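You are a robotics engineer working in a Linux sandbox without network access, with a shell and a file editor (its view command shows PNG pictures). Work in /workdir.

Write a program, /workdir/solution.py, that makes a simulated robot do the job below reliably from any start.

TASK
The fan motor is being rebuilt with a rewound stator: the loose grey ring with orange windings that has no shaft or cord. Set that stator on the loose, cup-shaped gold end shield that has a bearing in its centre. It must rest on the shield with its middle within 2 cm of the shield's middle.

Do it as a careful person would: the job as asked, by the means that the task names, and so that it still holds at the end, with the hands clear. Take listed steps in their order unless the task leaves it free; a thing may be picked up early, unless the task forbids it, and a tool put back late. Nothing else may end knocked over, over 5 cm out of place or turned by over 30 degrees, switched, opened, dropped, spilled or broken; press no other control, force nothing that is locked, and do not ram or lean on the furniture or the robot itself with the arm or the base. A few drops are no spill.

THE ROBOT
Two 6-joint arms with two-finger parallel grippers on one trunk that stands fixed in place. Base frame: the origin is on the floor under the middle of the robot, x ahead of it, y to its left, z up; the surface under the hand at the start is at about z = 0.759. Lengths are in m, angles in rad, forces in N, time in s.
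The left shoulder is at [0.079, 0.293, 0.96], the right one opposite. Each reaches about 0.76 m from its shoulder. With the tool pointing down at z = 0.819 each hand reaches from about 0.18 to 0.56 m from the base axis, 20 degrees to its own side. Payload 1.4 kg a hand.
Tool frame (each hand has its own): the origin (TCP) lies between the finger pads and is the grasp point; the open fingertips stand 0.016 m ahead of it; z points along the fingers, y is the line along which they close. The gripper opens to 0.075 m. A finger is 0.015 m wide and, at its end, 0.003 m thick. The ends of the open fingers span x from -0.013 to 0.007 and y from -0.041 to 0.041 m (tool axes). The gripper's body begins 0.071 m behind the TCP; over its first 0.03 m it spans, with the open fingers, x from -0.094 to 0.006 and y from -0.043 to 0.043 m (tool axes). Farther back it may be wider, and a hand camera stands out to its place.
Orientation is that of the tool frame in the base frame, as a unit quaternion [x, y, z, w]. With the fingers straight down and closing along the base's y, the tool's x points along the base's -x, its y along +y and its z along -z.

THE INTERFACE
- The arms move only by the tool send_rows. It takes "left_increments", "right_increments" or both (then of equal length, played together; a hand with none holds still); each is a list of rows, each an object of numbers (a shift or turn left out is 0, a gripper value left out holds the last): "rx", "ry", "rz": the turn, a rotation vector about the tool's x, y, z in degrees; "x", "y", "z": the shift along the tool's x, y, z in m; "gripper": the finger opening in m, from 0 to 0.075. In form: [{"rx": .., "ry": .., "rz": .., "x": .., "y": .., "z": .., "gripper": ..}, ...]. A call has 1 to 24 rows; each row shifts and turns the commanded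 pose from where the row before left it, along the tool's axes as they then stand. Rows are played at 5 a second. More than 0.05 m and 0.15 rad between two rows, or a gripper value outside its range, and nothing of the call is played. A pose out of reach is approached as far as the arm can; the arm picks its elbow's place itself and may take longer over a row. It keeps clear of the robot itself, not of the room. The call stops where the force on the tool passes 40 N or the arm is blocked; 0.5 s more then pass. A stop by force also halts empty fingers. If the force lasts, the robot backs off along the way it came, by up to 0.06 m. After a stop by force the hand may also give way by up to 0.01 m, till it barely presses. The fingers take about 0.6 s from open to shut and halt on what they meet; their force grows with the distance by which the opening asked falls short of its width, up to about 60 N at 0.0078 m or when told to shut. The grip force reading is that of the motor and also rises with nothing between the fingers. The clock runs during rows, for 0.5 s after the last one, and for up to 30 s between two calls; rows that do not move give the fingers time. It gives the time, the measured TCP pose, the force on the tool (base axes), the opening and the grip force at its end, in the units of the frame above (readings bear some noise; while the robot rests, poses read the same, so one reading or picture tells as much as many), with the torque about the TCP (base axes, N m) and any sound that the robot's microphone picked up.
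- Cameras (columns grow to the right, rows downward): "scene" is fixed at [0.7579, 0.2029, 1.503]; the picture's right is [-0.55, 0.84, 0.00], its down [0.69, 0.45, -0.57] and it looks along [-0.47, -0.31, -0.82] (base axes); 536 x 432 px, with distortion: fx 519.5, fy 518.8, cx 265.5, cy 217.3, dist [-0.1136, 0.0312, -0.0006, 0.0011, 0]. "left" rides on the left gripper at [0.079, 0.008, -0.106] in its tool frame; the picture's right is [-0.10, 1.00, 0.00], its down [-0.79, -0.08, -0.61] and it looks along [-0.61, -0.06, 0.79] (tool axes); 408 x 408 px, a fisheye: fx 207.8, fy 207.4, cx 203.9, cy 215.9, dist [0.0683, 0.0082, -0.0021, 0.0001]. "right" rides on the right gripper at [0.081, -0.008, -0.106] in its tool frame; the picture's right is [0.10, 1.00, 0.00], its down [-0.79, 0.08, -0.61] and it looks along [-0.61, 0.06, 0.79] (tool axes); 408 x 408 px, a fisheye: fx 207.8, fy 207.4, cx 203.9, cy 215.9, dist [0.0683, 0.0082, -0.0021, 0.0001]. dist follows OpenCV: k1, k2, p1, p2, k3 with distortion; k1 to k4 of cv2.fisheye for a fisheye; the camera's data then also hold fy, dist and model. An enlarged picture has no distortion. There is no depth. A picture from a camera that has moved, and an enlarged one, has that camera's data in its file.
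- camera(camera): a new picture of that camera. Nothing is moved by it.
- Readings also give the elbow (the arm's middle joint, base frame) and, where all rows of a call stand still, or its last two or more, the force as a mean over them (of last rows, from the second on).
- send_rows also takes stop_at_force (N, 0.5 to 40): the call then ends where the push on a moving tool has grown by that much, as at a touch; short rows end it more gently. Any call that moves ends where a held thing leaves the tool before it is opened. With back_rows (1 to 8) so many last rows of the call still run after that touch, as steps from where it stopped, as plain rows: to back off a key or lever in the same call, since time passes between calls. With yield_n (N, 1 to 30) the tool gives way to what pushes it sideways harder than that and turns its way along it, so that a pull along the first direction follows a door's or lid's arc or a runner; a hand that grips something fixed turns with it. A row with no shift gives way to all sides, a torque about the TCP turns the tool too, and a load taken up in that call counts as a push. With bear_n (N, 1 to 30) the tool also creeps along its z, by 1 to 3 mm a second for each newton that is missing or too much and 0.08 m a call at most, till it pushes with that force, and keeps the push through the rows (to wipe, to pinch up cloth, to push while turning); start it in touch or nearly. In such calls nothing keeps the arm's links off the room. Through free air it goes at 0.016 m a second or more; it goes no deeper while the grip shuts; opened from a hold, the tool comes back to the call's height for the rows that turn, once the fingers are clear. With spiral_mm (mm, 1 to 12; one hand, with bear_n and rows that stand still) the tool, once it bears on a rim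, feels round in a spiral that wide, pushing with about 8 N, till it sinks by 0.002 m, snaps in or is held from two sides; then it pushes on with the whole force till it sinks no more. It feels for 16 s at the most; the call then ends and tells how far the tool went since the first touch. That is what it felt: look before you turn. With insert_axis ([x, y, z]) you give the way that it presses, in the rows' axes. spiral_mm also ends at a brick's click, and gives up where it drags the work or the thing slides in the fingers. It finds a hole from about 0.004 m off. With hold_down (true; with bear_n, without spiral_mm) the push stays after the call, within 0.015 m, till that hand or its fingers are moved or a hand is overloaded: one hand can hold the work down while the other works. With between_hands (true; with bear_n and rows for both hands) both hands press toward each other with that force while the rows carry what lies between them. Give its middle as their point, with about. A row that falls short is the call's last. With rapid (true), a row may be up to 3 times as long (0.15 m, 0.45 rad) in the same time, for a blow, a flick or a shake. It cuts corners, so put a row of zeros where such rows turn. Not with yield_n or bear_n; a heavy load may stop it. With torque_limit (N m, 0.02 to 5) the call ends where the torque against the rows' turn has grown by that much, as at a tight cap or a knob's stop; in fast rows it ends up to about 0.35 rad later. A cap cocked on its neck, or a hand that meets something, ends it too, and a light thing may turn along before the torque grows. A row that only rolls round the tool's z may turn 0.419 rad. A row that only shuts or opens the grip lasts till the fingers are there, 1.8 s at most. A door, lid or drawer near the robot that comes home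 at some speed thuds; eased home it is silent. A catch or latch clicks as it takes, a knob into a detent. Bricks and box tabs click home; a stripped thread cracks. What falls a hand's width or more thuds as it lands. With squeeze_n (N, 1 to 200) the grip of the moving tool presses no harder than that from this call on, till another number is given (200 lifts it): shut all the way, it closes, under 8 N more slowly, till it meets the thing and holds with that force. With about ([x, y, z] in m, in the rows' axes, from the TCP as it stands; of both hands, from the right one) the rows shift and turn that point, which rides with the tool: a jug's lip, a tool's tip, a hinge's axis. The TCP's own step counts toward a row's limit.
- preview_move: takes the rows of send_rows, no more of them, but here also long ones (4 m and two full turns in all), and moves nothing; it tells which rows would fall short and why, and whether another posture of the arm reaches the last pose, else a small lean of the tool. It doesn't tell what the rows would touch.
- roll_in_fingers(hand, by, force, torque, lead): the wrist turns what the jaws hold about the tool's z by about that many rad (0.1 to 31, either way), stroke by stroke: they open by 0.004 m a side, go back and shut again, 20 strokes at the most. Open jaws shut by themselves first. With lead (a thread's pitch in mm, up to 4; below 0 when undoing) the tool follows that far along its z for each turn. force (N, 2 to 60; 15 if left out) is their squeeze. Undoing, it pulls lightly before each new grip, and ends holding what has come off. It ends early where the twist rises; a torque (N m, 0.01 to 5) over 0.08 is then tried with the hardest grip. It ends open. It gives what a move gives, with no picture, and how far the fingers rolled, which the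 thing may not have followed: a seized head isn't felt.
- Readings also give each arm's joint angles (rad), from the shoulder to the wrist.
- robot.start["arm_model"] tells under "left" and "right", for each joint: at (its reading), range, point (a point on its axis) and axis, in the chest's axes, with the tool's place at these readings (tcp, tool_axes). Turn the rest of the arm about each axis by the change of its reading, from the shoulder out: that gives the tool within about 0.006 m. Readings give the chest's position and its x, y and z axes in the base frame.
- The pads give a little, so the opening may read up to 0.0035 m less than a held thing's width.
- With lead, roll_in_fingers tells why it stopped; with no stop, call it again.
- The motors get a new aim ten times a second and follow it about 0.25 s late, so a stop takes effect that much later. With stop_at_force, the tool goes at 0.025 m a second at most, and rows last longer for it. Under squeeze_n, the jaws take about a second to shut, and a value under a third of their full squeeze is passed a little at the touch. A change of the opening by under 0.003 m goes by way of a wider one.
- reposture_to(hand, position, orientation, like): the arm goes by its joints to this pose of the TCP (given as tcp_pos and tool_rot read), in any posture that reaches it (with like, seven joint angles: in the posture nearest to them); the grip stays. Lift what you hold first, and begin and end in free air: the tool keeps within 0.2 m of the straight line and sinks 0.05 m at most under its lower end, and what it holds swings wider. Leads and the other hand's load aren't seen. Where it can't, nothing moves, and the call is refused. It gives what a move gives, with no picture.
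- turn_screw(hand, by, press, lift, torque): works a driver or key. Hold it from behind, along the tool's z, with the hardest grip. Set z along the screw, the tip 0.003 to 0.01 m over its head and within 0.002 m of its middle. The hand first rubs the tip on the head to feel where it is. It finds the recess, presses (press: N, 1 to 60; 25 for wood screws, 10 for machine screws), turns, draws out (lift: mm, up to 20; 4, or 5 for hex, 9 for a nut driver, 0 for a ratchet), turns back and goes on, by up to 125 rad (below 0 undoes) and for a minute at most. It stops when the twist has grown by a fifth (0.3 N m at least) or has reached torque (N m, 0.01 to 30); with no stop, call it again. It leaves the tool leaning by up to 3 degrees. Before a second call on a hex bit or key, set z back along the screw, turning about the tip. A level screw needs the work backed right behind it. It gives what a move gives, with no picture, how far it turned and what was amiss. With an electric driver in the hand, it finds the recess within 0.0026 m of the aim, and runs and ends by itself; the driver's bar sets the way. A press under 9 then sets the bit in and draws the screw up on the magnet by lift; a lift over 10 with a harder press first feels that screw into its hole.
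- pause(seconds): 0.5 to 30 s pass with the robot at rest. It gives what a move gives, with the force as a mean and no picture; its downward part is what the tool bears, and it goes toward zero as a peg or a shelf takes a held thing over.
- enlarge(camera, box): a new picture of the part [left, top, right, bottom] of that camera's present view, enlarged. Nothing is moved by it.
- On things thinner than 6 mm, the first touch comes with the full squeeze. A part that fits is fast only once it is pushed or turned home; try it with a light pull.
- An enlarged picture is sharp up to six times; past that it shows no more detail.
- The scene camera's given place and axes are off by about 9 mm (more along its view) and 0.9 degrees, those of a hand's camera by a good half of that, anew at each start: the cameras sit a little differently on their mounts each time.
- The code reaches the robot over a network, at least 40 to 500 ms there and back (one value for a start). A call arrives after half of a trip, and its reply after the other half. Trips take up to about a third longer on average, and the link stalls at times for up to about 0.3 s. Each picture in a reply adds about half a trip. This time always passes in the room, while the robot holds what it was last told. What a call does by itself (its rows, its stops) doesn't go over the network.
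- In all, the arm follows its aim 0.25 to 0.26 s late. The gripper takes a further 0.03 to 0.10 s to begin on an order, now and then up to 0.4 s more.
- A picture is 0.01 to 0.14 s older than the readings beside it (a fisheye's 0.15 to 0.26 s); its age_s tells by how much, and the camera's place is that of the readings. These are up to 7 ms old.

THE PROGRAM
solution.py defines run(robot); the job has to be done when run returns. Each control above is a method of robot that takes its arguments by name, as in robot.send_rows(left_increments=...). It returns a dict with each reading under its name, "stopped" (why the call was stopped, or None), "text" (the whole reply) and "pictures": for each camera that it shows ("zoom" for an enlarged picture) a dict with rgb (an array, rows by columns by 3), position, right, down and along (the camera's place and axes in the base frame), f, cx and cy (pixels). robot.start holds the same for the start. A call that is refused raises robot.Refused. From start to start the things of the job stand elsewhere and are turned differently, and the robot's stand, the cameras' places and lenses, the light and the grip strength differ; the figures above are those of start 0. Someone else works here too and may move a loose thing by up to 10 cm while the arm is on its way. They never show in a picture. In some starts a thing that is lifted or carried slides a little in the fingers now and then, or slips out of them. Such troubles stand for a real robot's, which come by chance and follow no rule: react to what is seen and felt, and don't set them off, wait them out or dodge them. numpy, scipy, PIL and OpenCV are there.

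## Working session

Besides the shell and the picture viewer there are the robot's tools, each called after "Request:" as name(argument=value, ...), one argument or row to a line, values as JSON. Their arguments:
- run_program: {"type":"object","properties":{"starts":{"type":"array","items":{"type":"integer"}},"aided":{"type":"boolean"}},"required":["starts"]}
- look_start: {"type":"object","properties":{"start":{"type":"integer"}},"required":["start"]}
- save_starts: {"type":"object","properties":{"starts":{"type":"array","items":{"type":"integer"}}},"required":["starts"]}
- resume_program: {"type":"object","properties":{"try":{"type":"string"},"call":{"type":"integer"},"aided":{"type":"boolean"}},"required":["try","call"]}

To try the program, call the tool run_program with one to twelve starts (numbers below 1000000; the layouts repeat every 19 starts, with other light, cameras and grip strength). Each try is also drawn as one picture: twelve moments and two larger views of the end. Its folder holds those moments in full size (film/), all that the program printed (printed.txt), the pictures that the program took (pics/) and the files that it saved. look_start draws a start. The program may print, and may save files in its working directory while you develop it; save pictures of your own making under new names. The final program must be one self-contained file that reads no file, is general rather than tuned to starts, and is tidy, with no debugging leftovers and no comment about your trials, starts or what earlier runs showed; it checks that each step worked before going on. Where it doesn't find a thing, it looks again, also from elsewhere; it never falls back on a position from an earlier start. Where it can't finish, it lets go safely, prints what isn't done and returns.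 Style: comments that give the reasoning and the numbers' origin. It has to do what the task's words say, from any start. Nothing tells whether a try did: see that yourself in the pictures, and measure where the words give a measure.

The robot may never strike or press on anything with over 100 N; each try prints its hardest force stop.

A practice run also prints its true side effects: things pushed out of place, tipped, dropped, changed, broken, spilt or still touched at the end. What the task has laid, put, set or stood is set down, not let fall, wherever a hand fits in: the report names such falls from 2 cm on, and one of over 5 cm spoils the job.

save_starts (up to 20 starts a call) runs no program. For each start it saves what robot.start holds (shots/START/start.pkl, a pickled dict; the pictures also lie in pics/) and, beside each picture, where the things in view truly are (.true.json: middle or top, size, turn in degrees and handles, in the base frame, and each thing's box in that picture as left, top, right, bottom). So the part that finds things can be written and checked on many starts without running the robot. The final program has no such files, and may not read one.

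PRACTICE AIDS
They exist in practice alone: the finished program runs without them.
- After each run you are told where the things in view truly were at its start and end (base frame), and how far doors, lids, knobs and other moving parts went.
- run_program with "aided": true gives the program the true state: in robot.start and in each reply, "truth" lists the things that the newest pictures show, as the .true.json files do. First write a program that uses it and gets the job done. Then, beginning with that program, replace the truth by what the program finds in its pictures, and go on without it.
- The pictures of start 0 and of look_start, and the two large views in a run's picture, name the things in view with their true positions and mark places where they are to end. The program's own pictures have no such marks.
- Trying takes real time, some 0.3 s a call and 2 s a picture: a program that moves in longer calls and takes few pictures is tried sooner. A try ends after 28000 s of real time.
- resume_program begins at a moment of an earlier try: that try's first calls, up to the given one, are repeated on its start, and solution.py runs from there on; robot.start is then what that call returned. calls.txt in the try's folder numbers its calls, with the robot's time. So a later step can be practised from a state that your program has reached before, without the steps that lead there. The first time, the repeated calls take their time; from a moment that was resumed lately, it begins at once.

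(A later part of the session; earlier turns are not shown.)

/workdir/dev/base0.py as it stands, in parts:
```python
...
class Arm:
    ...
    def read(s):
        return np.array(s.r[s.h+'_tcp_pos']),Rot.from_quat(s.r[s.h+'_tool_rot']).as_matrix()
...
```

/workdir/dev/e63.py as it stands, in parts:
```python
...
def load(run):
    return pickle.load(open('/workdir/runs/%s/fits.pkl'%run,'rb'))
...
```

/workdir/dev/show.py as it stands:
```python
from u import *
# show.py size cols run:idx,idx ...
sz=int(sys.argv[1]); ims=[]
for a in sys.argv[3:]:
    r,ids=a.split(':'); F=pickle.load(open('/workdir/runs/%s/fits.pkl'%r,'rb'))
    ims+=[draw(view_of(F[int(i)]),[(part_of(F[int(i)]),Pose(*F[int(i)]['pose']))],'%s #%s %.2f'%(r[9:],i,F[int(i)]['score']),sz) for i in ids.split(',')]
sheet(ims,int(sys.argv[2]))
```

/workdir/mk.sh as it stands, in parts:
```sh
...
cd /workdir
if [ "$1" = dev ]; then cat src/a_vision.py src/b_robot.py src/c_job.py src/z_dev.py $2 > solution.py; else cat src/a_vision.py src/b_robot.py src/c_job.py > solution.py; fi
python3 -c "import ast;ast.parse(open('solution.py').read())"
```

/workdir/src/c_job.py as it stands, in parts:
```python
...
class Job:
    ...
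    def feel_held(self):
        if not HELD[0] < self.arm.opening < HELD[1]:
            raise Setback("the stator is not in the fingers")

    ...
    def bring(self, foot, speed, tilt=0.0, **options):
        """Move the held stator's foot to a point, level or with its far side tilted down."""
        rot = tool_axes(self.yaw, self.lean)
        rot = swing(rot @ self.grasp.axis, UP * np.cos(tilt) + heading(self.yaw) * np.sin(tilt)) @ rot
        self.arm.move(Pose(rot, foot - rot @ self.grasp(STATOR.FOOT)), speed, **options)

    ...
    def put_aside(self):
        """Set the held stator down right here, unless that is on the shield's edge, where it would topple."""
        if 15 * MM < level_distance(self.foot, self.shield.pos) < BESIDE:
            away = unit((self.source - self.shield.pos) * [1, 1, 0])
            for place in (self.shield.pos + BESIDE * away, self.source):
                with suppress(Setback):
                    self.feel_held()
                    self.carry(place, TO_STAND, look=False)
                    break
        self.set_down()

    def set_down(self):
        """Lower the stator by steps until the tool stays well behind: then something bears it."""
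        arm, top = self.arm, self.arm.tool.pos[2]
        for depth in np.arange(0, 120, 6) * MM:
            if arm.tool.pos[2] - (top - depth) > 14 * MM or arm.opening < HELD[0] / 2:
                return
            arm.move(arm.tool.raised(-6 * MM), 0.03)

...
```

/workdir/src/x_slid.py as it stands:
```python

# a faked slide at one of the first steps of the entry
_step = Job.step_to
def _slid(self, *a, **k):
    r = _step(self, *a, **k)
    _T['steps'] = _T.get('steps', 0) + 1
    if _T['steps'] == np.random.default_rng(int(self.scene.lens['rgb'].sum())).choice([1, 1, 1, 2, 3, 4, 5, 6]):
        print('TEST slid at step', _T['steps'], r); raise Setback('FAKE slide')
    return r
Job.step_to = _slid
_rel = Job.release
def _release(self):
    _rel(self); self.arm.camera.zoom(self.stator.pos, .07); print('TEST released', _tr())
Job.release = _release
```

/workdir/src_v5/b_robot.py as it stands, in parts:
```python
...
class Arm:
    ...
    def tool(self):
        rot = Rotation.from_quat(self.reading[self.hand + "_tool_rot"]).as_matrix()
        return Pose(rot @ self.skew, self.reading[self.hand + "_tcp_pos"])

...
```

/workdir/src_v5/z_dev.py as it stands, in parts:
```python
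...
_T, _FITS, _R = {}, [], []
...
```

Request:
run_program(
  starts=[1235,1237,1238,1241,1242,1244,1247,1249,1251,1252],
  aided=true,
)

```text
start 1235: the program ran to its end; ended at 141 s after 114 calls; force stops 0; side effects: none; picture: runs/038_start1235/film.png
truly, at the start (base frame, m): rewound stator middle [0.558, -0.098, 0.782], turned 14.0 degrees; front end shield middle [0.45, 0.059, 0.771], turned 143.0 degrees; long self-tapping screw middle [0.58, 0.169, 0.763], turned -109.0 degrees; left front guard clip middle [0.464, 0.453, 0.838], turned to 90.0 degrees (shut 0.0, open 90.0); worn bearing middle [0.52, 0.367, 0.763], turned -45.0 degrees; motor screw middle [0.617, 0.188, 0.763], turned 138.0 degrees; plain yoke clamp middle [0.629, 0.175, 0.763], turned 67.0 degrees; motor cover middle [0.55, 0.46, 0.865], turned 42.0 degrees
truly, at the end (base frame, m): rewound stator middle [0.453, 0.061, 0.79], turned 31.0 degrees; front end shield middle [0.452, 0.061, 0.771], turned 140.0 degrees; long self-tapping screw middle [0.58, 0.169, 0.763], turned -109.0 degrees; motor screw middle [0.617, 0.188, 0.763], turned 138.0 degrees; plain yoke clamp middle [0.629, 0.175, 0.763], turned 67.0 degrees; left front guard clip middle [0.464, 0.453, 0.838], turned to 90.0 degrees (shut 0.0, open 90.0); green motor lead middle [0.792, 0.221, 0.768]; cross-head screwdriver middle [0.832, 0.164, 0.771], turned 88.0 degrees; motor cover middle [0.55, 0.46, 0.865], turned 42.0 degrees; rear end shield middle [0.769, 0.328, 0.797], turned -46.0 degrees; wound stator middle [0.791, 0.305, 0.797], turned -46.0 degrees; rotor shaft middle [0.794, 0.303, 0.797], turned to 0.0 degrees (shut 0.0, open 360.0); motor cowl middle [0.597, 0.464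, 0.815], turned -50.0 degrees
truly, parts that move: left front guard clip turns from 0 (shut) to 90 (open) degrees: 90 at the start, 90 to 90 on the way, 90 at the end; meter switch turns from 0 (shut) to 90 (open) degrees: 0 at the start, 0 to 0 on the way, 0 at the end; rotor shaft turns from 0 (shut) to 360 (open) degrees: 0 at the start, 0 to 0 on the way, 0 at the end; right front guard clip turns from 0 (shut) to 90 (open) degrees: 90 at the start, 90 to 90 on the way, 90 at the end
choose_posture right lean 40 yaw 22
TEST slid at step 1 [-6.2  1.1 12.5]
Setback: FAKE slide.
TEST released T [450.  59. 790.] 0 [450.  59.]
choose_posture right lean 40 yaw 44
enter True
TEST released T [453.  61. 790.] 0 [452.  61.]
Done: the stator rests in the end shield, 2 mm off its middle.

start 1237: the program ran to its end; ended at 159 s after 131 calls; force stops 0; side effects: none; picture: runs/038_start1237/film.png
truly, at the start (base frame, m): rewound stator middle [0.625, -0.107, 0.782], turned 2.0 degrees; front end shield middle [0.359, 0.123, 0.771], turned -68.0 degrees; left front guard clip middle [0.499, 0.488, 0.838], turned to 90.0 degrees (shut 0.0, open 90.0); worn bearing middle [0.555, 0.402, 0.763], turned -45.0 degrees; motor screw middle [0.652, 0.224, 0.763], turned 138.0 degrees; plain yoke clamp middle [0.664, 0.211, 0.763], turned 67.0 degrees; motor cover middle [0.585, 0.495, 0.865], turned 42.0 degrees; motor cowl middle [0.633, 0.5, 0.815], turned -50.0 degrees
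truly, at the end (base frame, m): rewound stator middle [0.36, 0.125, 0.79], turned 36.0 degrees; front end shield middle [0.361, 0.124, 0.771], turned -69.0 degrees; long self-tapping screw middle [0.615, 0.204, 0.763], turned -109.0 degrees; motor screw middle [0.652, 0.224, 0.763], turned 138.0 degrees; plain yoke clamp middle [0.664, 0.211, 0.763], turned 67.0 degrees; worn bearing middle [0.555, 0.402, 0.763], turned -45.0 degrees; left front guard clip middle [0.499, 0.488, 0.838], turned to 90.0 degrees (shut 0.0, open 90.0); motor cover middle [0.585, 0.495, 0.865], turned 42.0 degrees
truly, parts that move: left front guard clip turns from 0 (shut) to 90 (open) degrees: 90 at the start, 90 to 90 on the way, 90 at the end; meter switch turns from 0 (shut) to 90 (open) degrees: 0 at the start, 0 to 0 on the way, 0 at the end; right front guard clip turns from 0 (shut) to 90 (open) degrees: 90 at the start, 90 to 90 on the way, 90 at the end
choose_posture right lean 48 yaw 18
TEST slid at step 1 [-3.7 -2.9 13.1]
Setback: FAKE slide.
TEST released T [359. 126. 800.] 15 [361. 124.]
choose_posture right lean 40 yaw 54
enter True
TEST released T [360. 125. 790.] 0 [361. 124.]
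Done: the stator rests in the end shield, 0 mm off its middle.

start 1238: the program ran to its end; ended at 127 s after 118 calls; force stops 0; side effects: none; picture: runs/038_start1238/film.png
truly, at the start (base frame, m): rewound stator middle [0.532, -0.202, 0.782], turned 99.0 degrees; front end shield middle [0.369, 0.151, 0.771], turned 75.0 degrees; plain yoke clamp middle [0.629, 0.175, 0.763], turned 67.0 degrees; worn bearing middle [0.52, 0.367, 0.763], turned -45.0 degrees; left front guard clip middle [0.464, 0.453, 0.838], turned to 90.0 degrees (shut 0.0, open 90.0); motor cover middle [0.55, 0.46, 0.865], turned 42.0 degrees
truly, at the end (base frame, m): rewound stator middle [0.374, 0.155, 0.79], turned 141.0 degrees; front end shield middle [0.373, 0.155, 0.771], turned 71.0 degrees; long self-tapping screw middle [0.58, 0.169, 0.763], turned -109.0 degrees; motor screw middle [0.617, 0.188, 0.763], turned 138.0 degrees; plain yoke clamp middle [0.629, 0.175, 0.763], turned 67.0 degrees; worn bearing middle [0.52, 0.367, 0.763], turned -45.0 degrees; left front guard clip middle [0.464, 0.453, 0.838], turned to 90.0 degrees (shut 0.0, open 90.0); motor cover middle [0.55, 0.46, 0.865], turned 42.0 degrees; fibre spacer middle [0.697, 0.251, 0.761], turned -70.0 degrees; motor cowl middle [0.597, 0.464, 0.815], turned -50.0 degrees; rear fan guard middle [0.586, 0.529, 0.835], turned -44.0 degrees; green motor lead middle [0.792, 0.221, 0.768]; fan yoke middle [0.587, 0.527, 0.817], turned -7.0 degrees
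truly, parts that move: left front guard clip turns from 0 (shut) to 90 (open) degrees: 90 at the start, 90 to 90 on the way, 90 at the end; meter switch turns from 0 (shut) to 90 (open) degrees: 0 at the start, 0 to 0 on the way, 0 at the end; right front guard clip turns from 0 (shut) to 90 (open) degrees: 90 at the start, 90 to 90 on the way, 90 at the end; rotor shaft turns from 0 (shut) to 360 (open) degrees: 0 at the start, 0 to 0 on the way, 0 at the end
choose_posture right lean 44 yaw 12
TEST slid at step 1 [-2.8  1.1 15.9]
Setback: FAKE slide.
TEST released T [370. 154. 790.] 0 [370. 153.]
choose_posture right lean 44 yaw 57
enter True
TEST released T [374. 155. 790.] 0 [373. 155.]
Done: the stator rests in the end shield, 2 mm off its middle.

start 1241: the program ran to its end; ended at 110 s after 111 calls; force stops 0; side effects: none; picture: runs/038_start1241/film.png
truly, at the start (base frame, m): rewound stator middle [0.374, -0.421, 0.782], turned -112.0 degrees; front end shield middle [0.27, -0.202, 0.771], turned 132.0 degrees; long self-tapping screw middle [0.529, -0.24, 0.763], turned -154.0 degrees; motor screw middle [0.569, -0.253, 0.763], turned 93.0 degrees; worn bearing middle [0.627, -0.058, 0.763], turned -90.0 degrees; plain yoke clamp middle [0.568, -0.271, 0.763], turned 22.0 degrees
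truly, at the end (base frame, m): rewound stator middle [0.273, -0.2, 0.79], turned -64.0 degrees; front end shield middle [0.273, -0.201, 0.771], turned 132.0 degrees; long self-tapping screw middle [0.529, -0.24, 0.763], turned -154.0 degrees; motor screw middle [0.569, -0.253, 0.763], turned 93.0 degrees; plain yoke clamp middle [0.568, -0.271, 0.763], turned 22.0 degrees; worn bearing middle [0.627, -0.058, 0.763], turned -90.0 degrees
choose_posture right lean 20 yaw -22
TEST slid at step 3 [-4.7 -0.8  0.5]
Setback: FAKE slide.
TEST released T [ 272. -201.  790.] 0 [ 272. -201.]
choose_posture right lean 20 yaw 25
enter True
TEST released T [ 273. -200.  790.] 0 [ 273. -201.]
Done: the stator rests in the end shield, 1 mm off its middle.

start 1242: the program ran to its end; ended at 137 s after 127 calls; force stops 0; side effects: none; picture: runs/038_start1242/film.png
truly, at the start (base frame, m): rewound stator middle [0.215, -0.377, 0.782], turned 171.0 degrees; front end shield middle [0.259, -0.176, 0.771], turned -155.0 degrees; long self-tapping screw middle [0.529, -0.241, 0.763], turned -154.0 degrees; plain yoke clamp middle [0.568, -0.271, 0.763], turned 22.0 degrees; motor screw middle [0.569, -0.253, 0.763], turned 93.0 degrees; steel-bushed yoke clamp middle [0.632, -0.504, 0.763], turned -40.0 degrees
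truly, at the end (base frame, m): rewound stator middle [0.261, -0.175, 0.79], turned -136.0 degrees; front end shield middle [0.261, -0.175, 0.771], turned -153.0 degrees; long self-tapping screw middle [0.529, -0.241, 0.763], turned -154.0 degrees; motor screw middle [0.569, -0.253, 0.763], turned 93.0 degrees; plain yoke clamp middle [0.568, -0.271, 0.763], turned 22.0 degrees; worn bearing middle [0.627, -0.058, 0.763], turned -90.0 degrees; fibre spacer middle [0.67, -0.265, 0.761], turned -115.0 degrees
truly, parts that move: left front guard clip turns from 0 (shut) to 90 (open) degrees: 90 at the start, 90 to 90 on the way, 90 at the end
choose_posture right lean -10 yaw -25
TEST slid at step 1 [-6.6  3.6 13.5]
Setback: FAKE slide.
TEST released T [ 261. -175.  800.] 15 [ 259. -176.]
choose_posture right lean 20 yaw 32
enter True
TEST released T [ 261. -175.  790.] 0 [ 261. -175.]
Done: the stator rests in the end shield, 1 mm off its middle.

start 1244: the program ran to its end; ended at 179 s after 127 calls; force stops 0; side effects: none; picture: runs/038_start1244/film.png
truly, at the start (base frame, m): rewound stator middle [0.231, -0.455, 0.782], turned 165.0 degrees; front end shield middle [0.363, -0.173, 0.771], turned -5.0 degrees; plain yoke clamp middle [0.568, -0.271, 0.763], turned 22.0 degrees; left front guard clip middle [0.648, 0.042, 0.838], turned to 90.0 degrees (shut 0.0, open 90.0)
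truly, at the end (base frame, m): rewound stator middle [0.365, -0.173, 0.79], turned -110.0 degrees; front end shield middle [0.364, -0.172, 0.771], turned -5.0 degrees; long self-tapping screw middle [0.529, -0.24, 0.763], turned -154.0 degrees; plain yoke clamp middle [0.568, -0.271, 0.763], turned 22.0 degrees; motor cover middle [0.714, -0.014, 0.865], turned -3.0 degrees; green motor lead middle [0.716, -0.353, 0.768]; motor cowl middle [0.75, -0.044, 0.815], turned -95.0 degrees; cross-head screwdriver middle [0.705, -0.422, 0.771], turned 43.0 degrees; rear end shield middle [0.776, -0.262, 0.797], turned -91.0 degrees; wound stator middle [0.775, -0.293, 0.797], turned -91.0 degrees; rotor shaft middle [0.775, -0.297, 0.797], turned to 0.0 degrees (shut 0.0, open 360.0)
truly, parts that move: left front guard clip turns from 0 (shut) to 90 (open) degrees: 90 at the start, 90 to 90 on the way, 90 at the end; meter switch turns from 0 (shut) to 90 (open) degrees: 0 at the start, 0 to 0 on the way, 0 at the end; rotor shaft turns from 0 (shut) to 360 (open) degrees: 0 at the start, 0 to 0 on the way, 0 at the end
choose_posture right lean 20 yaw -50
choose_posture right lean 20 yaw -60
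TEST slid at step 1 [-5.1  2.3 17.4]
Setback: FAKE slide.
TEST released T [ 363. -173.  790.] 0 [ 363. -173.]
choose_posture right lean 20 yaw 27
choose_posture right lean 20 yaw 24
enter True
TEST released T [ 365. -173.  790.] 0 [ 364. -172.]
Done: the stator rests in the end shield, 1 mm off its middle.

start 1247: the program ran to its end; ended at 148 s after 141 calls; force stops 0; side effects: none; picture: runs/038_start1247/film.png
truly, at the start (base frame, m): rewound stator middle [0.62, -0.037, 0.782], turned 9.0 degrees; front end shield middle [0.39, 0.035, 0.771], turned 50.0 degrees; long self-tapping screw middle [0.65, 0.169, 0.763], turned -109.0 degrees; left front guard clip middle [0.534, 0.453, 0.838], turned to 90.0 degrees (shut 0.0, open 90.0); worn bearing middle [0.59, 0.367, 0.763], turned -45.0 degrees; motor screw middle [0.687, 0.188, 0.763], turned 138.0 degrees; plain yoke clamp middle [0.699, 0.175, 0.763], turned 67.0 degrees
truly, at the end (base frame, m): rewound stator middle [0.39, 0.036, 0.79], turned 29.0 degrees; front end shield middle [0.39, 0.037, 0.771], turned 48.0 degrees; long self-tapping screw middle [0.65, 0.169, 0.763], turned -109.0 degrees; motor screw middle [0.687, 0.188, 0.763], turned 138.0 degrees; plain yoke clamp middle [0.699, 0.175, 0.763], turned 67.0 degrees; worn bearing middle [0.59, 0.367, 0.763], turned -45.0 degrees
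truly, parts that move: left front guard clip turns from 0 (shut) to 90 (open) degrees: 90 at the start, 90 to 90 on the way, 90 at the end; meter switch turns from 0 (shut) to 90 (open) degrees: 0 at the start, 0 to 0 on the way, 0 at the end; rotor shaft turns from 0 (shut) to 360 (open) degrees: 0 at the start, 0 to 0 on the way, 0 at the end
choose_posture right lean 40 yaw 24
choose_posture right lean 44 yaw 26
TEST slid at step 1 [-3.4  2.6 17.3]
Setback: FAKE slide.
TEST released T [390.  37. 790.] 0 [390.  37.]
choose_posture right lean 28 yaw 46
choose_posture right lean 28 yaw 46
enter True
TEST released T [390.  36. 790.] 0 [390.  37.]
Done: the stator rests in the end shield, 1 mm off its middle.

start 1249: the program ran to its end; ended at 211 s after 169 calls; force stops 0; side effects: none; picture: runs/038_start1249/film.png
truly, at the start (base frame, m): rewound stator middle [0.575, -0.176, 0.782], turned -75.0 degrees; front end shield middle [0.401, 0.084, 0.771], turned 141.0 degrees; plain yoke clamp middle [0.629, 0.175, 0.763], turned 67.0 degrees; worn bearing middle [0.52, 0.367, 0.763], turned -45.0 degrees; left front guard clip middle [0.464, 0.453, 0.838], turned to 90.0 degrees (shut 0.0, open 90.0); motor cover middle [0.55, 0.46, 0.865], turned 42.0 degrees
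truly, at the end (base frame, m): rewound stator middle [0.404, 0.089, 0.79], turned -41.0 degrees; front end shield middle [0.404, 0.089, 0.771], turned 141.0 degrees; long self-tapping screw middle [0.58, 0.169, 0.763], turned -109.0 degrees; motor screw middle [0.617, 0.188, 0.763], turned 138.0 degrees; plain yoke clamp middle [0.629, 0.175, 0.763], turned 67.0 degrees; worn bearing middle [0.52, 0.367, 0.763], turned -45.0 degrees; left front guard clip middle [0.464, 0.453, 0.838], turned to 90.0 degrees (shut 0.0, open 90.0); motor cover middle [0.55, 0.46, 0.865], turned 42.0 degrees; right front guard clip middle [0.659, 0.407, 0.815], turned to 90.0 degrees (shut 0.0, open 90.0); green motor lead middle [0.792, 0.221, 0.768]; motor cowl middle [0.597, 0.464, 0.815], turned -50.0 degrees
truly, parts that move: left front guard clip turns from 0 (shut) to 90 (open) degrees: 90 at the start, 90 to 90 on the way, 90 at the end; meter switch turns from 0 (shut) to 90 (open) degrees: 0 at the start, 0 to 0 on the way, 0 at the end; right front guard clip turns from 0 (shut) to 90 (open) degrees: 90 at the start, 90 to 90 on the way, 90 at the end; rotor shaft turns from 0 (shut) to 360 (open) degrees: 0 at the start, 0 to 0 on the way, 0 at the end
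choose_posture right lean 40 yaw 14
TEST slid at step 4 [ 0.4  0.1 -5.4]
Setback: FAKE slide.
TEST released T [404.  87. 800.] 8 [402.  85.]
choose_posture right lean 36 yaw 50
choose_posture right lean 36 yaw 50
enter True
enter True
TEST released T [404.  89. 790.] 0 [404.  89.]
Done: the stator rests in the end shield, 2 mm off its middle.

start 1251: the program ran to its end; ended at 190 s after 182 calls; force stops 0; side effects: none; picture: runs/038_start1251/film.png
truly, at the start (base frame, m): rewound stator middle [0.483, -0.083, 0.782], turned 155.0 degrees; front end shield middle [0.38, 0.218, 0.771], turned -130.0 degrees; left front guard clip middle [0.499, 0.488, 0.838], turned to 90.0 degrees (shut 0.0, open 90.0); long self-tapping screw middle [0.615, 0.204, 0.763], turned -109.0 degrees; worn bearing middle [0.555, 0.402, 0.763], turned -45.0 degrees; motor screw middle [0.652, 0.224, 0.763], turned 138.0 degrees
truly, at the end (base frame, m): rewound stator middle [0.383, 0.214, 0.79], turned -176.0 degrees; front end shield middle [0.384, 0.215, 0.771], turned -131.0 degrees; long self-tapping screw middle [0.615, 0.204, 0.763], turned -109.0 degrees; worn bearing middle [0.555, 0.402, 0.763], turned -45.0 degrees; left front guard clip middle [0.499, 0.488, 0.838], turned to 90.0 degrees (shut 0.0, open 90.0); motor screw middle [0.652, 0.224, 0.763], turned 138.0 degrees; plain yoke clamp middle [0.664, 0.211, 0.763], turned 67.0 degrees; motor cover middle [0.585, 0.495, 0.865], turned 42.0 degrees; motor cowl middle [0.633, 0.5, 0.815], turned -50.0 degrees; rear fan guard middle [0.621, 0.565, 0.835], turned -44.0 degrees; fan yoke middle [0.622, 0.562, 0.817], turned -6.0 degrees; fan propeller middle [0.699, 0.553, 0.841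], turned 17.0 degrees
truly, parts that move: left front guard clip turns from 0 (shut) to 90 (open) degrees: 90 at the start, 90 to 90 on the way, 90 at the end; right front guard clip turns from 0 (shut) to 90 (open) degrees: 90 at the start, 90 to 90 on the way, 90 at the end
choose_posture left lean 44 yaw -44
Setback: the stator has slid in the fingers.
TEST released T [458.  10. 782.] 0 [380. 218.]
choose_posture left lean 24 yaw -37
TEST slid at step 3 [-3.  -1.1  4. ]
Setback: FAKE slide.
TEST released T [382. 216. 790.] 0 [382. 216.]
choose_posture left lean 20 yaw -15
enter True
TEST released T [383. 214. 790.] 0 [384. 215.]
Done: the stator rests in the end shield, 1 mm off its middle.

start 1252: the program ran to its end; ended at 126 s after 113 calls; force stops 0; side effects: none; picture: runs/038_start1252/film.png
truly, at the start (base frame, m): rewound stator middle [0.619, -0.123, 0.782], turned 120.0 degrees; front end shield middle [0.359, 0.016, 0.771], turned 76.0 degrees; plain yoke clamp middle [0.629, 0.175, 0.763], turned 67.0 degrees; worn bearing middle [0.52, 0.367, 0.763], turned -45.0 degrees; left front guard clip middle [0.464, 0.453, 0.838], turned to 90.0 degrees (shut 0.0, open 90.0); motor cover middle [0.55, 0.46, 0.865], turned 42.0 degrees
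truly, at the end (base frame, m): rewound stator middle [0.367, 0.027, 0.79], turned 150.0 degrees; front end shield middle [0.368, 0.027, 0.771], turned 75.0 degrees; plain yoke clamp middle [0.629, 0.175, 0.763], turned 67.0 degrees; worn bearing middle [0.52, 0.367, 0.763], turned -45.0 degrees; left front guard clip middle [0.464, 0.453, 0.838], turned to 90.0 degrees (shut 0.0, open 90.0)
truly, parts that move: left front guard clip turns from 0 (shut) to 90 (open) degrees: 90 at the start, 90 to 90 on the way, 90 at the end; meter switch turns from 0 (shut) to 90 (open) degrees: 0 at the start, 0 to 0 on the way, 0 at the end
choose_posture right lean 48 yaw 17
TEST slid at step 1 [-5.   1.4 13.5]
Setback: FAKE slide.
TEST released T [366.  25. 790.] 0 [366.  24.]
choose_posture right lean 20 yaw 47
enter True
TEST released T [367.  27. 790.] 0 [368.  27.]
Done: the stator rests in the end shield, 1 mm off its middle.
```

```bash
cd /workdir; grep -v "^heading_for" runs/038_start1249/log.txt | cut -c1-170 | grep -v "see_held\|track" | tail -52; grep -v "^heading_for" runs/038_start1251/log.txt | cut -c1-170 | sed -n 4,16p
```

```text
   #16 follow shield 0.67 at [397.   97.5 796.1] moved [ 1.6 -1.4 -0.4] tilt 1 cpu 0.1 t 50 T [399.  83. 806.] 8 [401.  84.]
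step_to [-4.   0.  -0.8] -> [-4.6  1.1 -0.4] true [-5.3  0.8  0. ] F [-1.1, -1.7, -0.9] elbow 1.60
   #18 follow shield 0.68 at [397.8  97.8 796.4] moved [0.8 0.3 0.3] tilt 1 cpu 0.1 t 54 T [404.  87. 801.] 9 [402.  85.]
step_to [ 5.  -0.6 -5.5] -> [ 0.4  0.1 -5.4] true [-0.8 -0.2 -5. ] F [-4.5, -5.0, -1.8] elbow 1.55
TEST slid at step 4 [ 0.4  0.1 -5.4]
Setback: FAKE slide.
set_down [398.2  98.7 788.9]
TEST released T [404.  87. 800.] 8 [402.  85.]
   #19 locate stator 0.73 at [400.  100.7 812.6] moved [-15.  -22.3  30.6] tilt 8 cpu 2.3 t 69 T [404.  87. 800.] 8 [402.  85.]
choose_posture right lean 36 yaw 50
calibrate [ 81.1  -7.4 -99.4] score 0.96
   #20 locate stator 0.72 at [398.2 101.8 811.6] moved [-16.2 -17.7  29.6] tilt 8 cpu 0.7 t 75 T [404.  87. 800.] 8 [402.  85.]
choose_posture right lean 36 yaw 50
calibrate [ 81.1  -7.4 -99.3] score 0.93
   #21 locate stator 0.70 at [398.7 101.2 812.1] moved [ 0.5 -0.6  0.5] tilt 8 cpu 0.8 t 80 T [404.  87. 800.] 8 [402.  85.]
   #27 locate shield 0.36 at [429.8 136.3 779.1] moved [ 32.   38.5 -17.3] tilt 1 cpu 7.8 t 101 T [426. 114. 818.] 1 [427. 114.]
   #28 locate shield 0.31 at [523.6 690.  762.8] moved [ 27.6  42.  -20.2] tilt 1 cpu 2.9 t 101 T [426. 113. 817.] 1 [439. 126.]
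   #29 locate shield 0.45 at [451.5 127.3 797.7] moved [-5.5  4.3 14.7] tilt 1 cpu 2.7 t 101 T [426. 113. 817.] 1 [439. 126.]
   #30 locate shield 0.35 at [662.2 486.6 785.9] moved [ 19.2 -26.4   2.9] tilt 7 cpu 2.4 t 101 T [426. 113. 817.] 1 [439. 126.]
   #31 locate shield 0.41 at [518.8 256.3 793.5] moved [-22.2 -34.7  10.5] tilt 7 cpu 2.9 t 120 T [426. 113. 817.] 1 [439. 126.]
   #32 locate shield 0.33 at [698.1 558.2 782.7] moved [ 25.1 -11.8  -0.3] tilt 0 cpu 2.8 t 120 T [426. 113. 817.] 1 [439. 126.]
   #34 locate shield 0.33 at [441.2 147.4 770.9] moved [ 43.4  49.5 -25.5] tilt 6 cpu 5.9 t 130 T [425. 113. 818.] 1 [439. 126.]
   #35 locate shield 0.41 at [518.2 256.6 792.5] moved [-16.8 -34.4   9.5] tilt 7 cpu 3.8 t 138 T [425. 113. 817.] 1 [439. 126.]
   #36 locate shield 0.44 at [451.5 127.9 796.9] moved [-5.5  4.9 13.9] tilt 1 cpu 2.8 t 138 T [425. 113. 817.] 1 [439. 126.]
   #37 locate shield 0.30 at [526.8 711.9 750.7] moved [ 30.8  63.9 -32.3] tilt 2 cpu 2.7 t 138 T [425. 113. 817.] 1 [439. 126.]
   #38 locate shield 0.35 at [659.3 476.9 793.3] moved [ 16.3 -36.1  10.3] tilt 7 cpu 2.4 t 138 T [425. 113. 817.] 1 [439. 126.]
   #39 locate shield 0.33 at [698.1 558.5 782.5] moved [ 25.1 -11.5  -0.5] tilt 0 cpu 2.8 t 138 T [425. 113. 817.] 1 [439. 126.]
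   #41 locate shield 0.67 at [430.7 140.1 798.8] moved [32.9 42.2  2.4] tilt 0 cpu 2.1 t 157 T [382. 157. 820.] 0 [439. 126.]
   #43 locate shield 0.71 at [436.7 138.7 798.5] moved [ 6.2 -1.  -0.2] tilt 0 cpu 0.8 t 163 T [510. 123. 822.] 1 [439. 126.]
   #45 locate shield 0.71 at [433.  141.4 800.4] moved [-3.7  2.5  1.9] tilt 0 cpu 0.7 t 168 T [468. 156. 819.] 0 [439. 126.]
   #47 follow shield 0.67 at [433.4 140.4 798.3] moved [ 0.4 -0.8 -2.2] tilt 1 cpu 0.1 t 172 T [435. 122. 822.] 8 [439. 126.]
step_to [-5.  0. 15.] -> [-8.   0.8 15.4] true [-8.8  0.4 16. ] F [5.4, 6.5, -3.3] elbow 1.03
   #49 follow shield 0.68 at [432.7 140.2 797.3] moved [-0.7 -0.2 -1. ] tilt 1 cpu 0.1 t 176 T [439. 125. 812.] 7 [439. 126.]
step_to [-5.  0.  0.] -> [-2.6 -0.3  4.5] true [-3.6 -0.7  6. ] F [-1.1, -1.1, -1.7] elbow 1.05
   #51 follow shield 0.70 at [432.9 140.6 797. ] moved [ 0.2  0.4 -0.2] tilt 1 cpu 0.1 t 178 T [437. 124. 806.] 8 [439. 126.]
step_to [-4.   0.   0.5] -> [-5.5 -0.  -1.1] true [-6.   0.2  0. ] F [-2.3, -3.6, -2.2] elbow 1.06
   #53 follow shield 0.70 at [434.4 141.4 797. ] moved [ 1.4  0.8 -0.1] tilt 1 cpu 0.1 t 182 T [442. 129. 801.] 8 [440. 127.]
step_to [ 5.   0.  -5.5] -> [ 0.3  0.1 -5.5] true [-0.4 -0.2 -5. ] F [-2.1, -3.2, -3.2] elbow 0.99
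   #55 follow shield 0.63 at [435.  142.5 797.9] moved [0.6 1.1 1. ] tilt 1 cpu 0.1 t 185 T [440. 128. 795.] 1 [439. 127.]
step_to [ 1.3  0.1 -6.5] -> [ -0.2  -0.  -10. ] true [  1.   -0.1 -11. ] F [5.5, 5.7, -4.7] elbow 1.32
   #57 follow shield 0.73 at [436.5 141.5 797.4] moved [ 1.5 -1.  -0.5] tilt 0 cpu 0.1 t 188 T [439. 127. 791.] 1 [439. 127.]
step_to [ -2.7  -0.  -16. ] -> [ -0.8  -0.  -13.3] true [ -0.4   0.  -15. ] F [3.8, 6.1, -4.9] elbow 1.38
   #59 follow shield 0.74 at [435.8 140.8 796.4] moved [-0.8 -0.7 -1. ] tilt 0 cpu 0.1 t 191 T [439. 128. 790.] 0 [439. 127.]
step_to [ -0.8  -0.  -19. ] -> [ -0.2   0.  -14.7] true [  0.8   0.7 -16. ] F [-4.2, -3.7, -1.1] elbow 1.39
enter True
   #61 follow shield 0.70 at [400.7 103.2 796.5] moved [3.7 5.8 0.1] tilt 1 cpu 0.1 t 198 T [404.  89. 791.] 1 [404.  89.]
step_to [  0.    0.  -13.2] -> [ -1.3  -0.  -13.2] true [ -0.4   0.  -15. ] F [3.0, 4.1, -5.4] elbow 1.73
   #63 follow shield 0.72 at [398.6 104.  795.5] moved [-2.1  0.8 -1. ] tilt 0 cpu 0.1 t 201 T [404.  89. 790.] 1 [404.  89.]
step_to [ -3.8  -0.  -19. ] -> [ -0.6  -0.2 -14.2] true [ -0.4   0.  -16. ] F [2.3, 1.2, 0.6] elbow 1.74
enter True
TEST released T [404.  89. 790.] 0 [404.  89.]
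Done: the stator rests in the end shield, 2 mm off its middle.
calibrate [  81.1    8.3 -111.6] score 0.96
   #2 locate stator 0.66 at [488.3 -94.4 794.1] moved [13.  12.9 12.1] tilt 3 cpu 0.7 t 14 T [483. -83. 782.] 0 [380. 218.]
   #3 track stator 0.71 at [484.1 -91.6 794.1] moved [1.7 2.5 1. ] tilt 0 cpu 0.1 t 19 T [483. -83. 782.] 0 [380. 218.]
   #4 track stator 0.70 at [483.8 -91.6 793.2] moved [-0.1  0.1 -0.9] tilt 0 cpu 0.1 t 21 T [483. -83. 782.] 0 [380. 218.]
   #5 track stator 0.70 at [482.8 -92.9 793. ] moved [-1.  -1.2 -0.2] tilt 0 cpu 0.1 t 24 T [483. -83. 782.] 0 [380. 218.]
   #6 track stator 0.71 at [483.4 -92.6 792.8] moved [0.5 0.5 0.2] tilt 0 cpu 0.1 t 27 T [484. -82. 782.] 0 [380. 218.]
see_held off [ 1.8 -0.1  0.4] turned 0.2 opening 61.3
   #7 track stator 0.73 at [486.8 -93.1 832.5] moved [ 0.1 -0.1 -0.1] tilt 1 cpu 0.1 t 31 T [485. -84. 819.] 0 [380. 218.]
see_held off [ 1.8 -0.   0.6] turned 0.2 opening 61.3
   #8 track stator 0.72 at [454.5   5.3 825.2] moved [ 0.2 -0.1 -5.9] tilt 0 cpu 0.1 t 35 T [452.  13. 814.] 0 [380. 218.]
Setback: the stator has slid in the fingers.
set_down [460.6   1.  769.5]
TEST released T [458.  10. 782.] 0 [380. 218.]
```

```bash
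cd /workdir/dev; python3 - <<'E'
import pickle
for r,ids in (('038_start1249',range(21,30)),):
    F=pickle.load(open('/workdir/runs/%s/fits.pkl'%r,'rb'))
    for i in ids:
        a,b=F[i]['truth']['rewound stator'],F[i]['truth']['front end shield']; print(i,F[i]['tag'],F[i]['part'],a['centre'],a['tilt'],b['centre'],b['tilt'])
import glob
print('shield lifted or tilted in any run:')
for f in sorted(glob.glob('/workdir/runs/0[23]*/fits.pkl')):
    F=pickle.load(open(f,'rb')); o=[(i,round(x['truth']['front end shield']['centre'][2]*1e3),x['truth']['front end shield']['tilt']) for i,x in enumerate(F) if x['truth']['front end shield'] and (x['truth']['front end shield']['centre'][2]>.7745 or x['truth']['front end shield']['tilt']>6)]
    if o: print(f.split('/')[-2],o[:8])
E
python3 show.py 330 4 038_start1249:24,25,26,27
```

```text
21 locate stator [0.404, 0.087, 0.8] 8 [0.402, 0.085, 0.771] 0
22 track stator [0.404, 0.087, 0.8] 8 [0.402, 0.085, 0.771] 0
23 track stator [0.404, 0.087, 0.8] 8 [0.402, 0.085, 0.771] 0
24 track stator [0.404, 0.088, 0.8] 8 [0.402, 0.086, 0.771] 0
25 track stator [0.402, 0.086, 0.819] 9 [0.401, 0.084, 0.79] 1
26 track stator [0.426, 0.114, 0.818] 1 [0.427, 0.114, 0.788] 7
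27 locate end shield [0.426, 0.114, 0.818] 1 [0.427, 0.114, 0.788] 7
28 locate end shield [0.426, 0.113, 0.817] 1 [0.439, 0.126, 0.771] 0
29 locate end shield [0.426, 0.113, 0.817] 1 [0.439, 0.126, 0.771] 0
shield lifted or tilted in any run:
029_start129 [(62, 776, 10), (63, 776, 10)]
033_start1128 [(33, 797, 5), (34, 797, 5)]
038_start1249 [(25, 790, 1), (26, 788, 7), (27, 788, 7)]
```

View /workdir/dev/a.png

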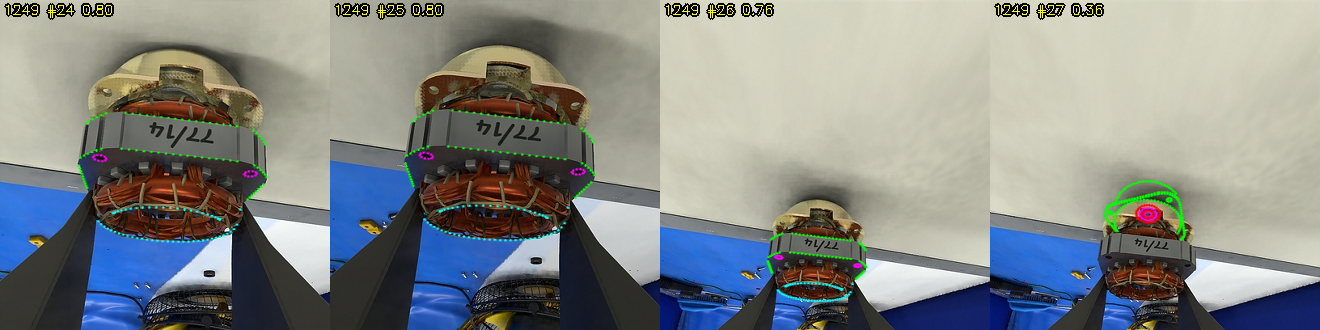

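```bash
cd /workdir; python3 - <<'E'
def sub(f,a,b):
    s=open(f).read(); assert s.count(a)==1,(f,a,s.count(a)); open(f,'w').write(s.replace(a,b))
C='src/c_job.py'
sub(C,'''        arm, top = self.arm, self.arm.tool.pos[2]
''','''        with suppress(Setback):
            self.feel_held()
            self.bring(self.foot, 0.015)  # Level it first: tilted, it could wedge in the cup.
        arm, top = self.arm, self.arm.tool.pos[2]
''')
sub('src/x_slid.py','''    if _T['steps'] == np.random.default_rng(int(self.scene.lens['rgb'].sum())).choice([1, 1, 1, 2, 3, 4, 5, 6]):
''','''    if not _T.get('faked') and r[2] < np.random.default_rng(int(self.scene.lens['rgb'].sum())).choice([20, 3, -3, -3, -3]):
        _T['faked'] = 1
''')
E
./mk.sh dev src/x_slid.py
```

```text
(no output)
```

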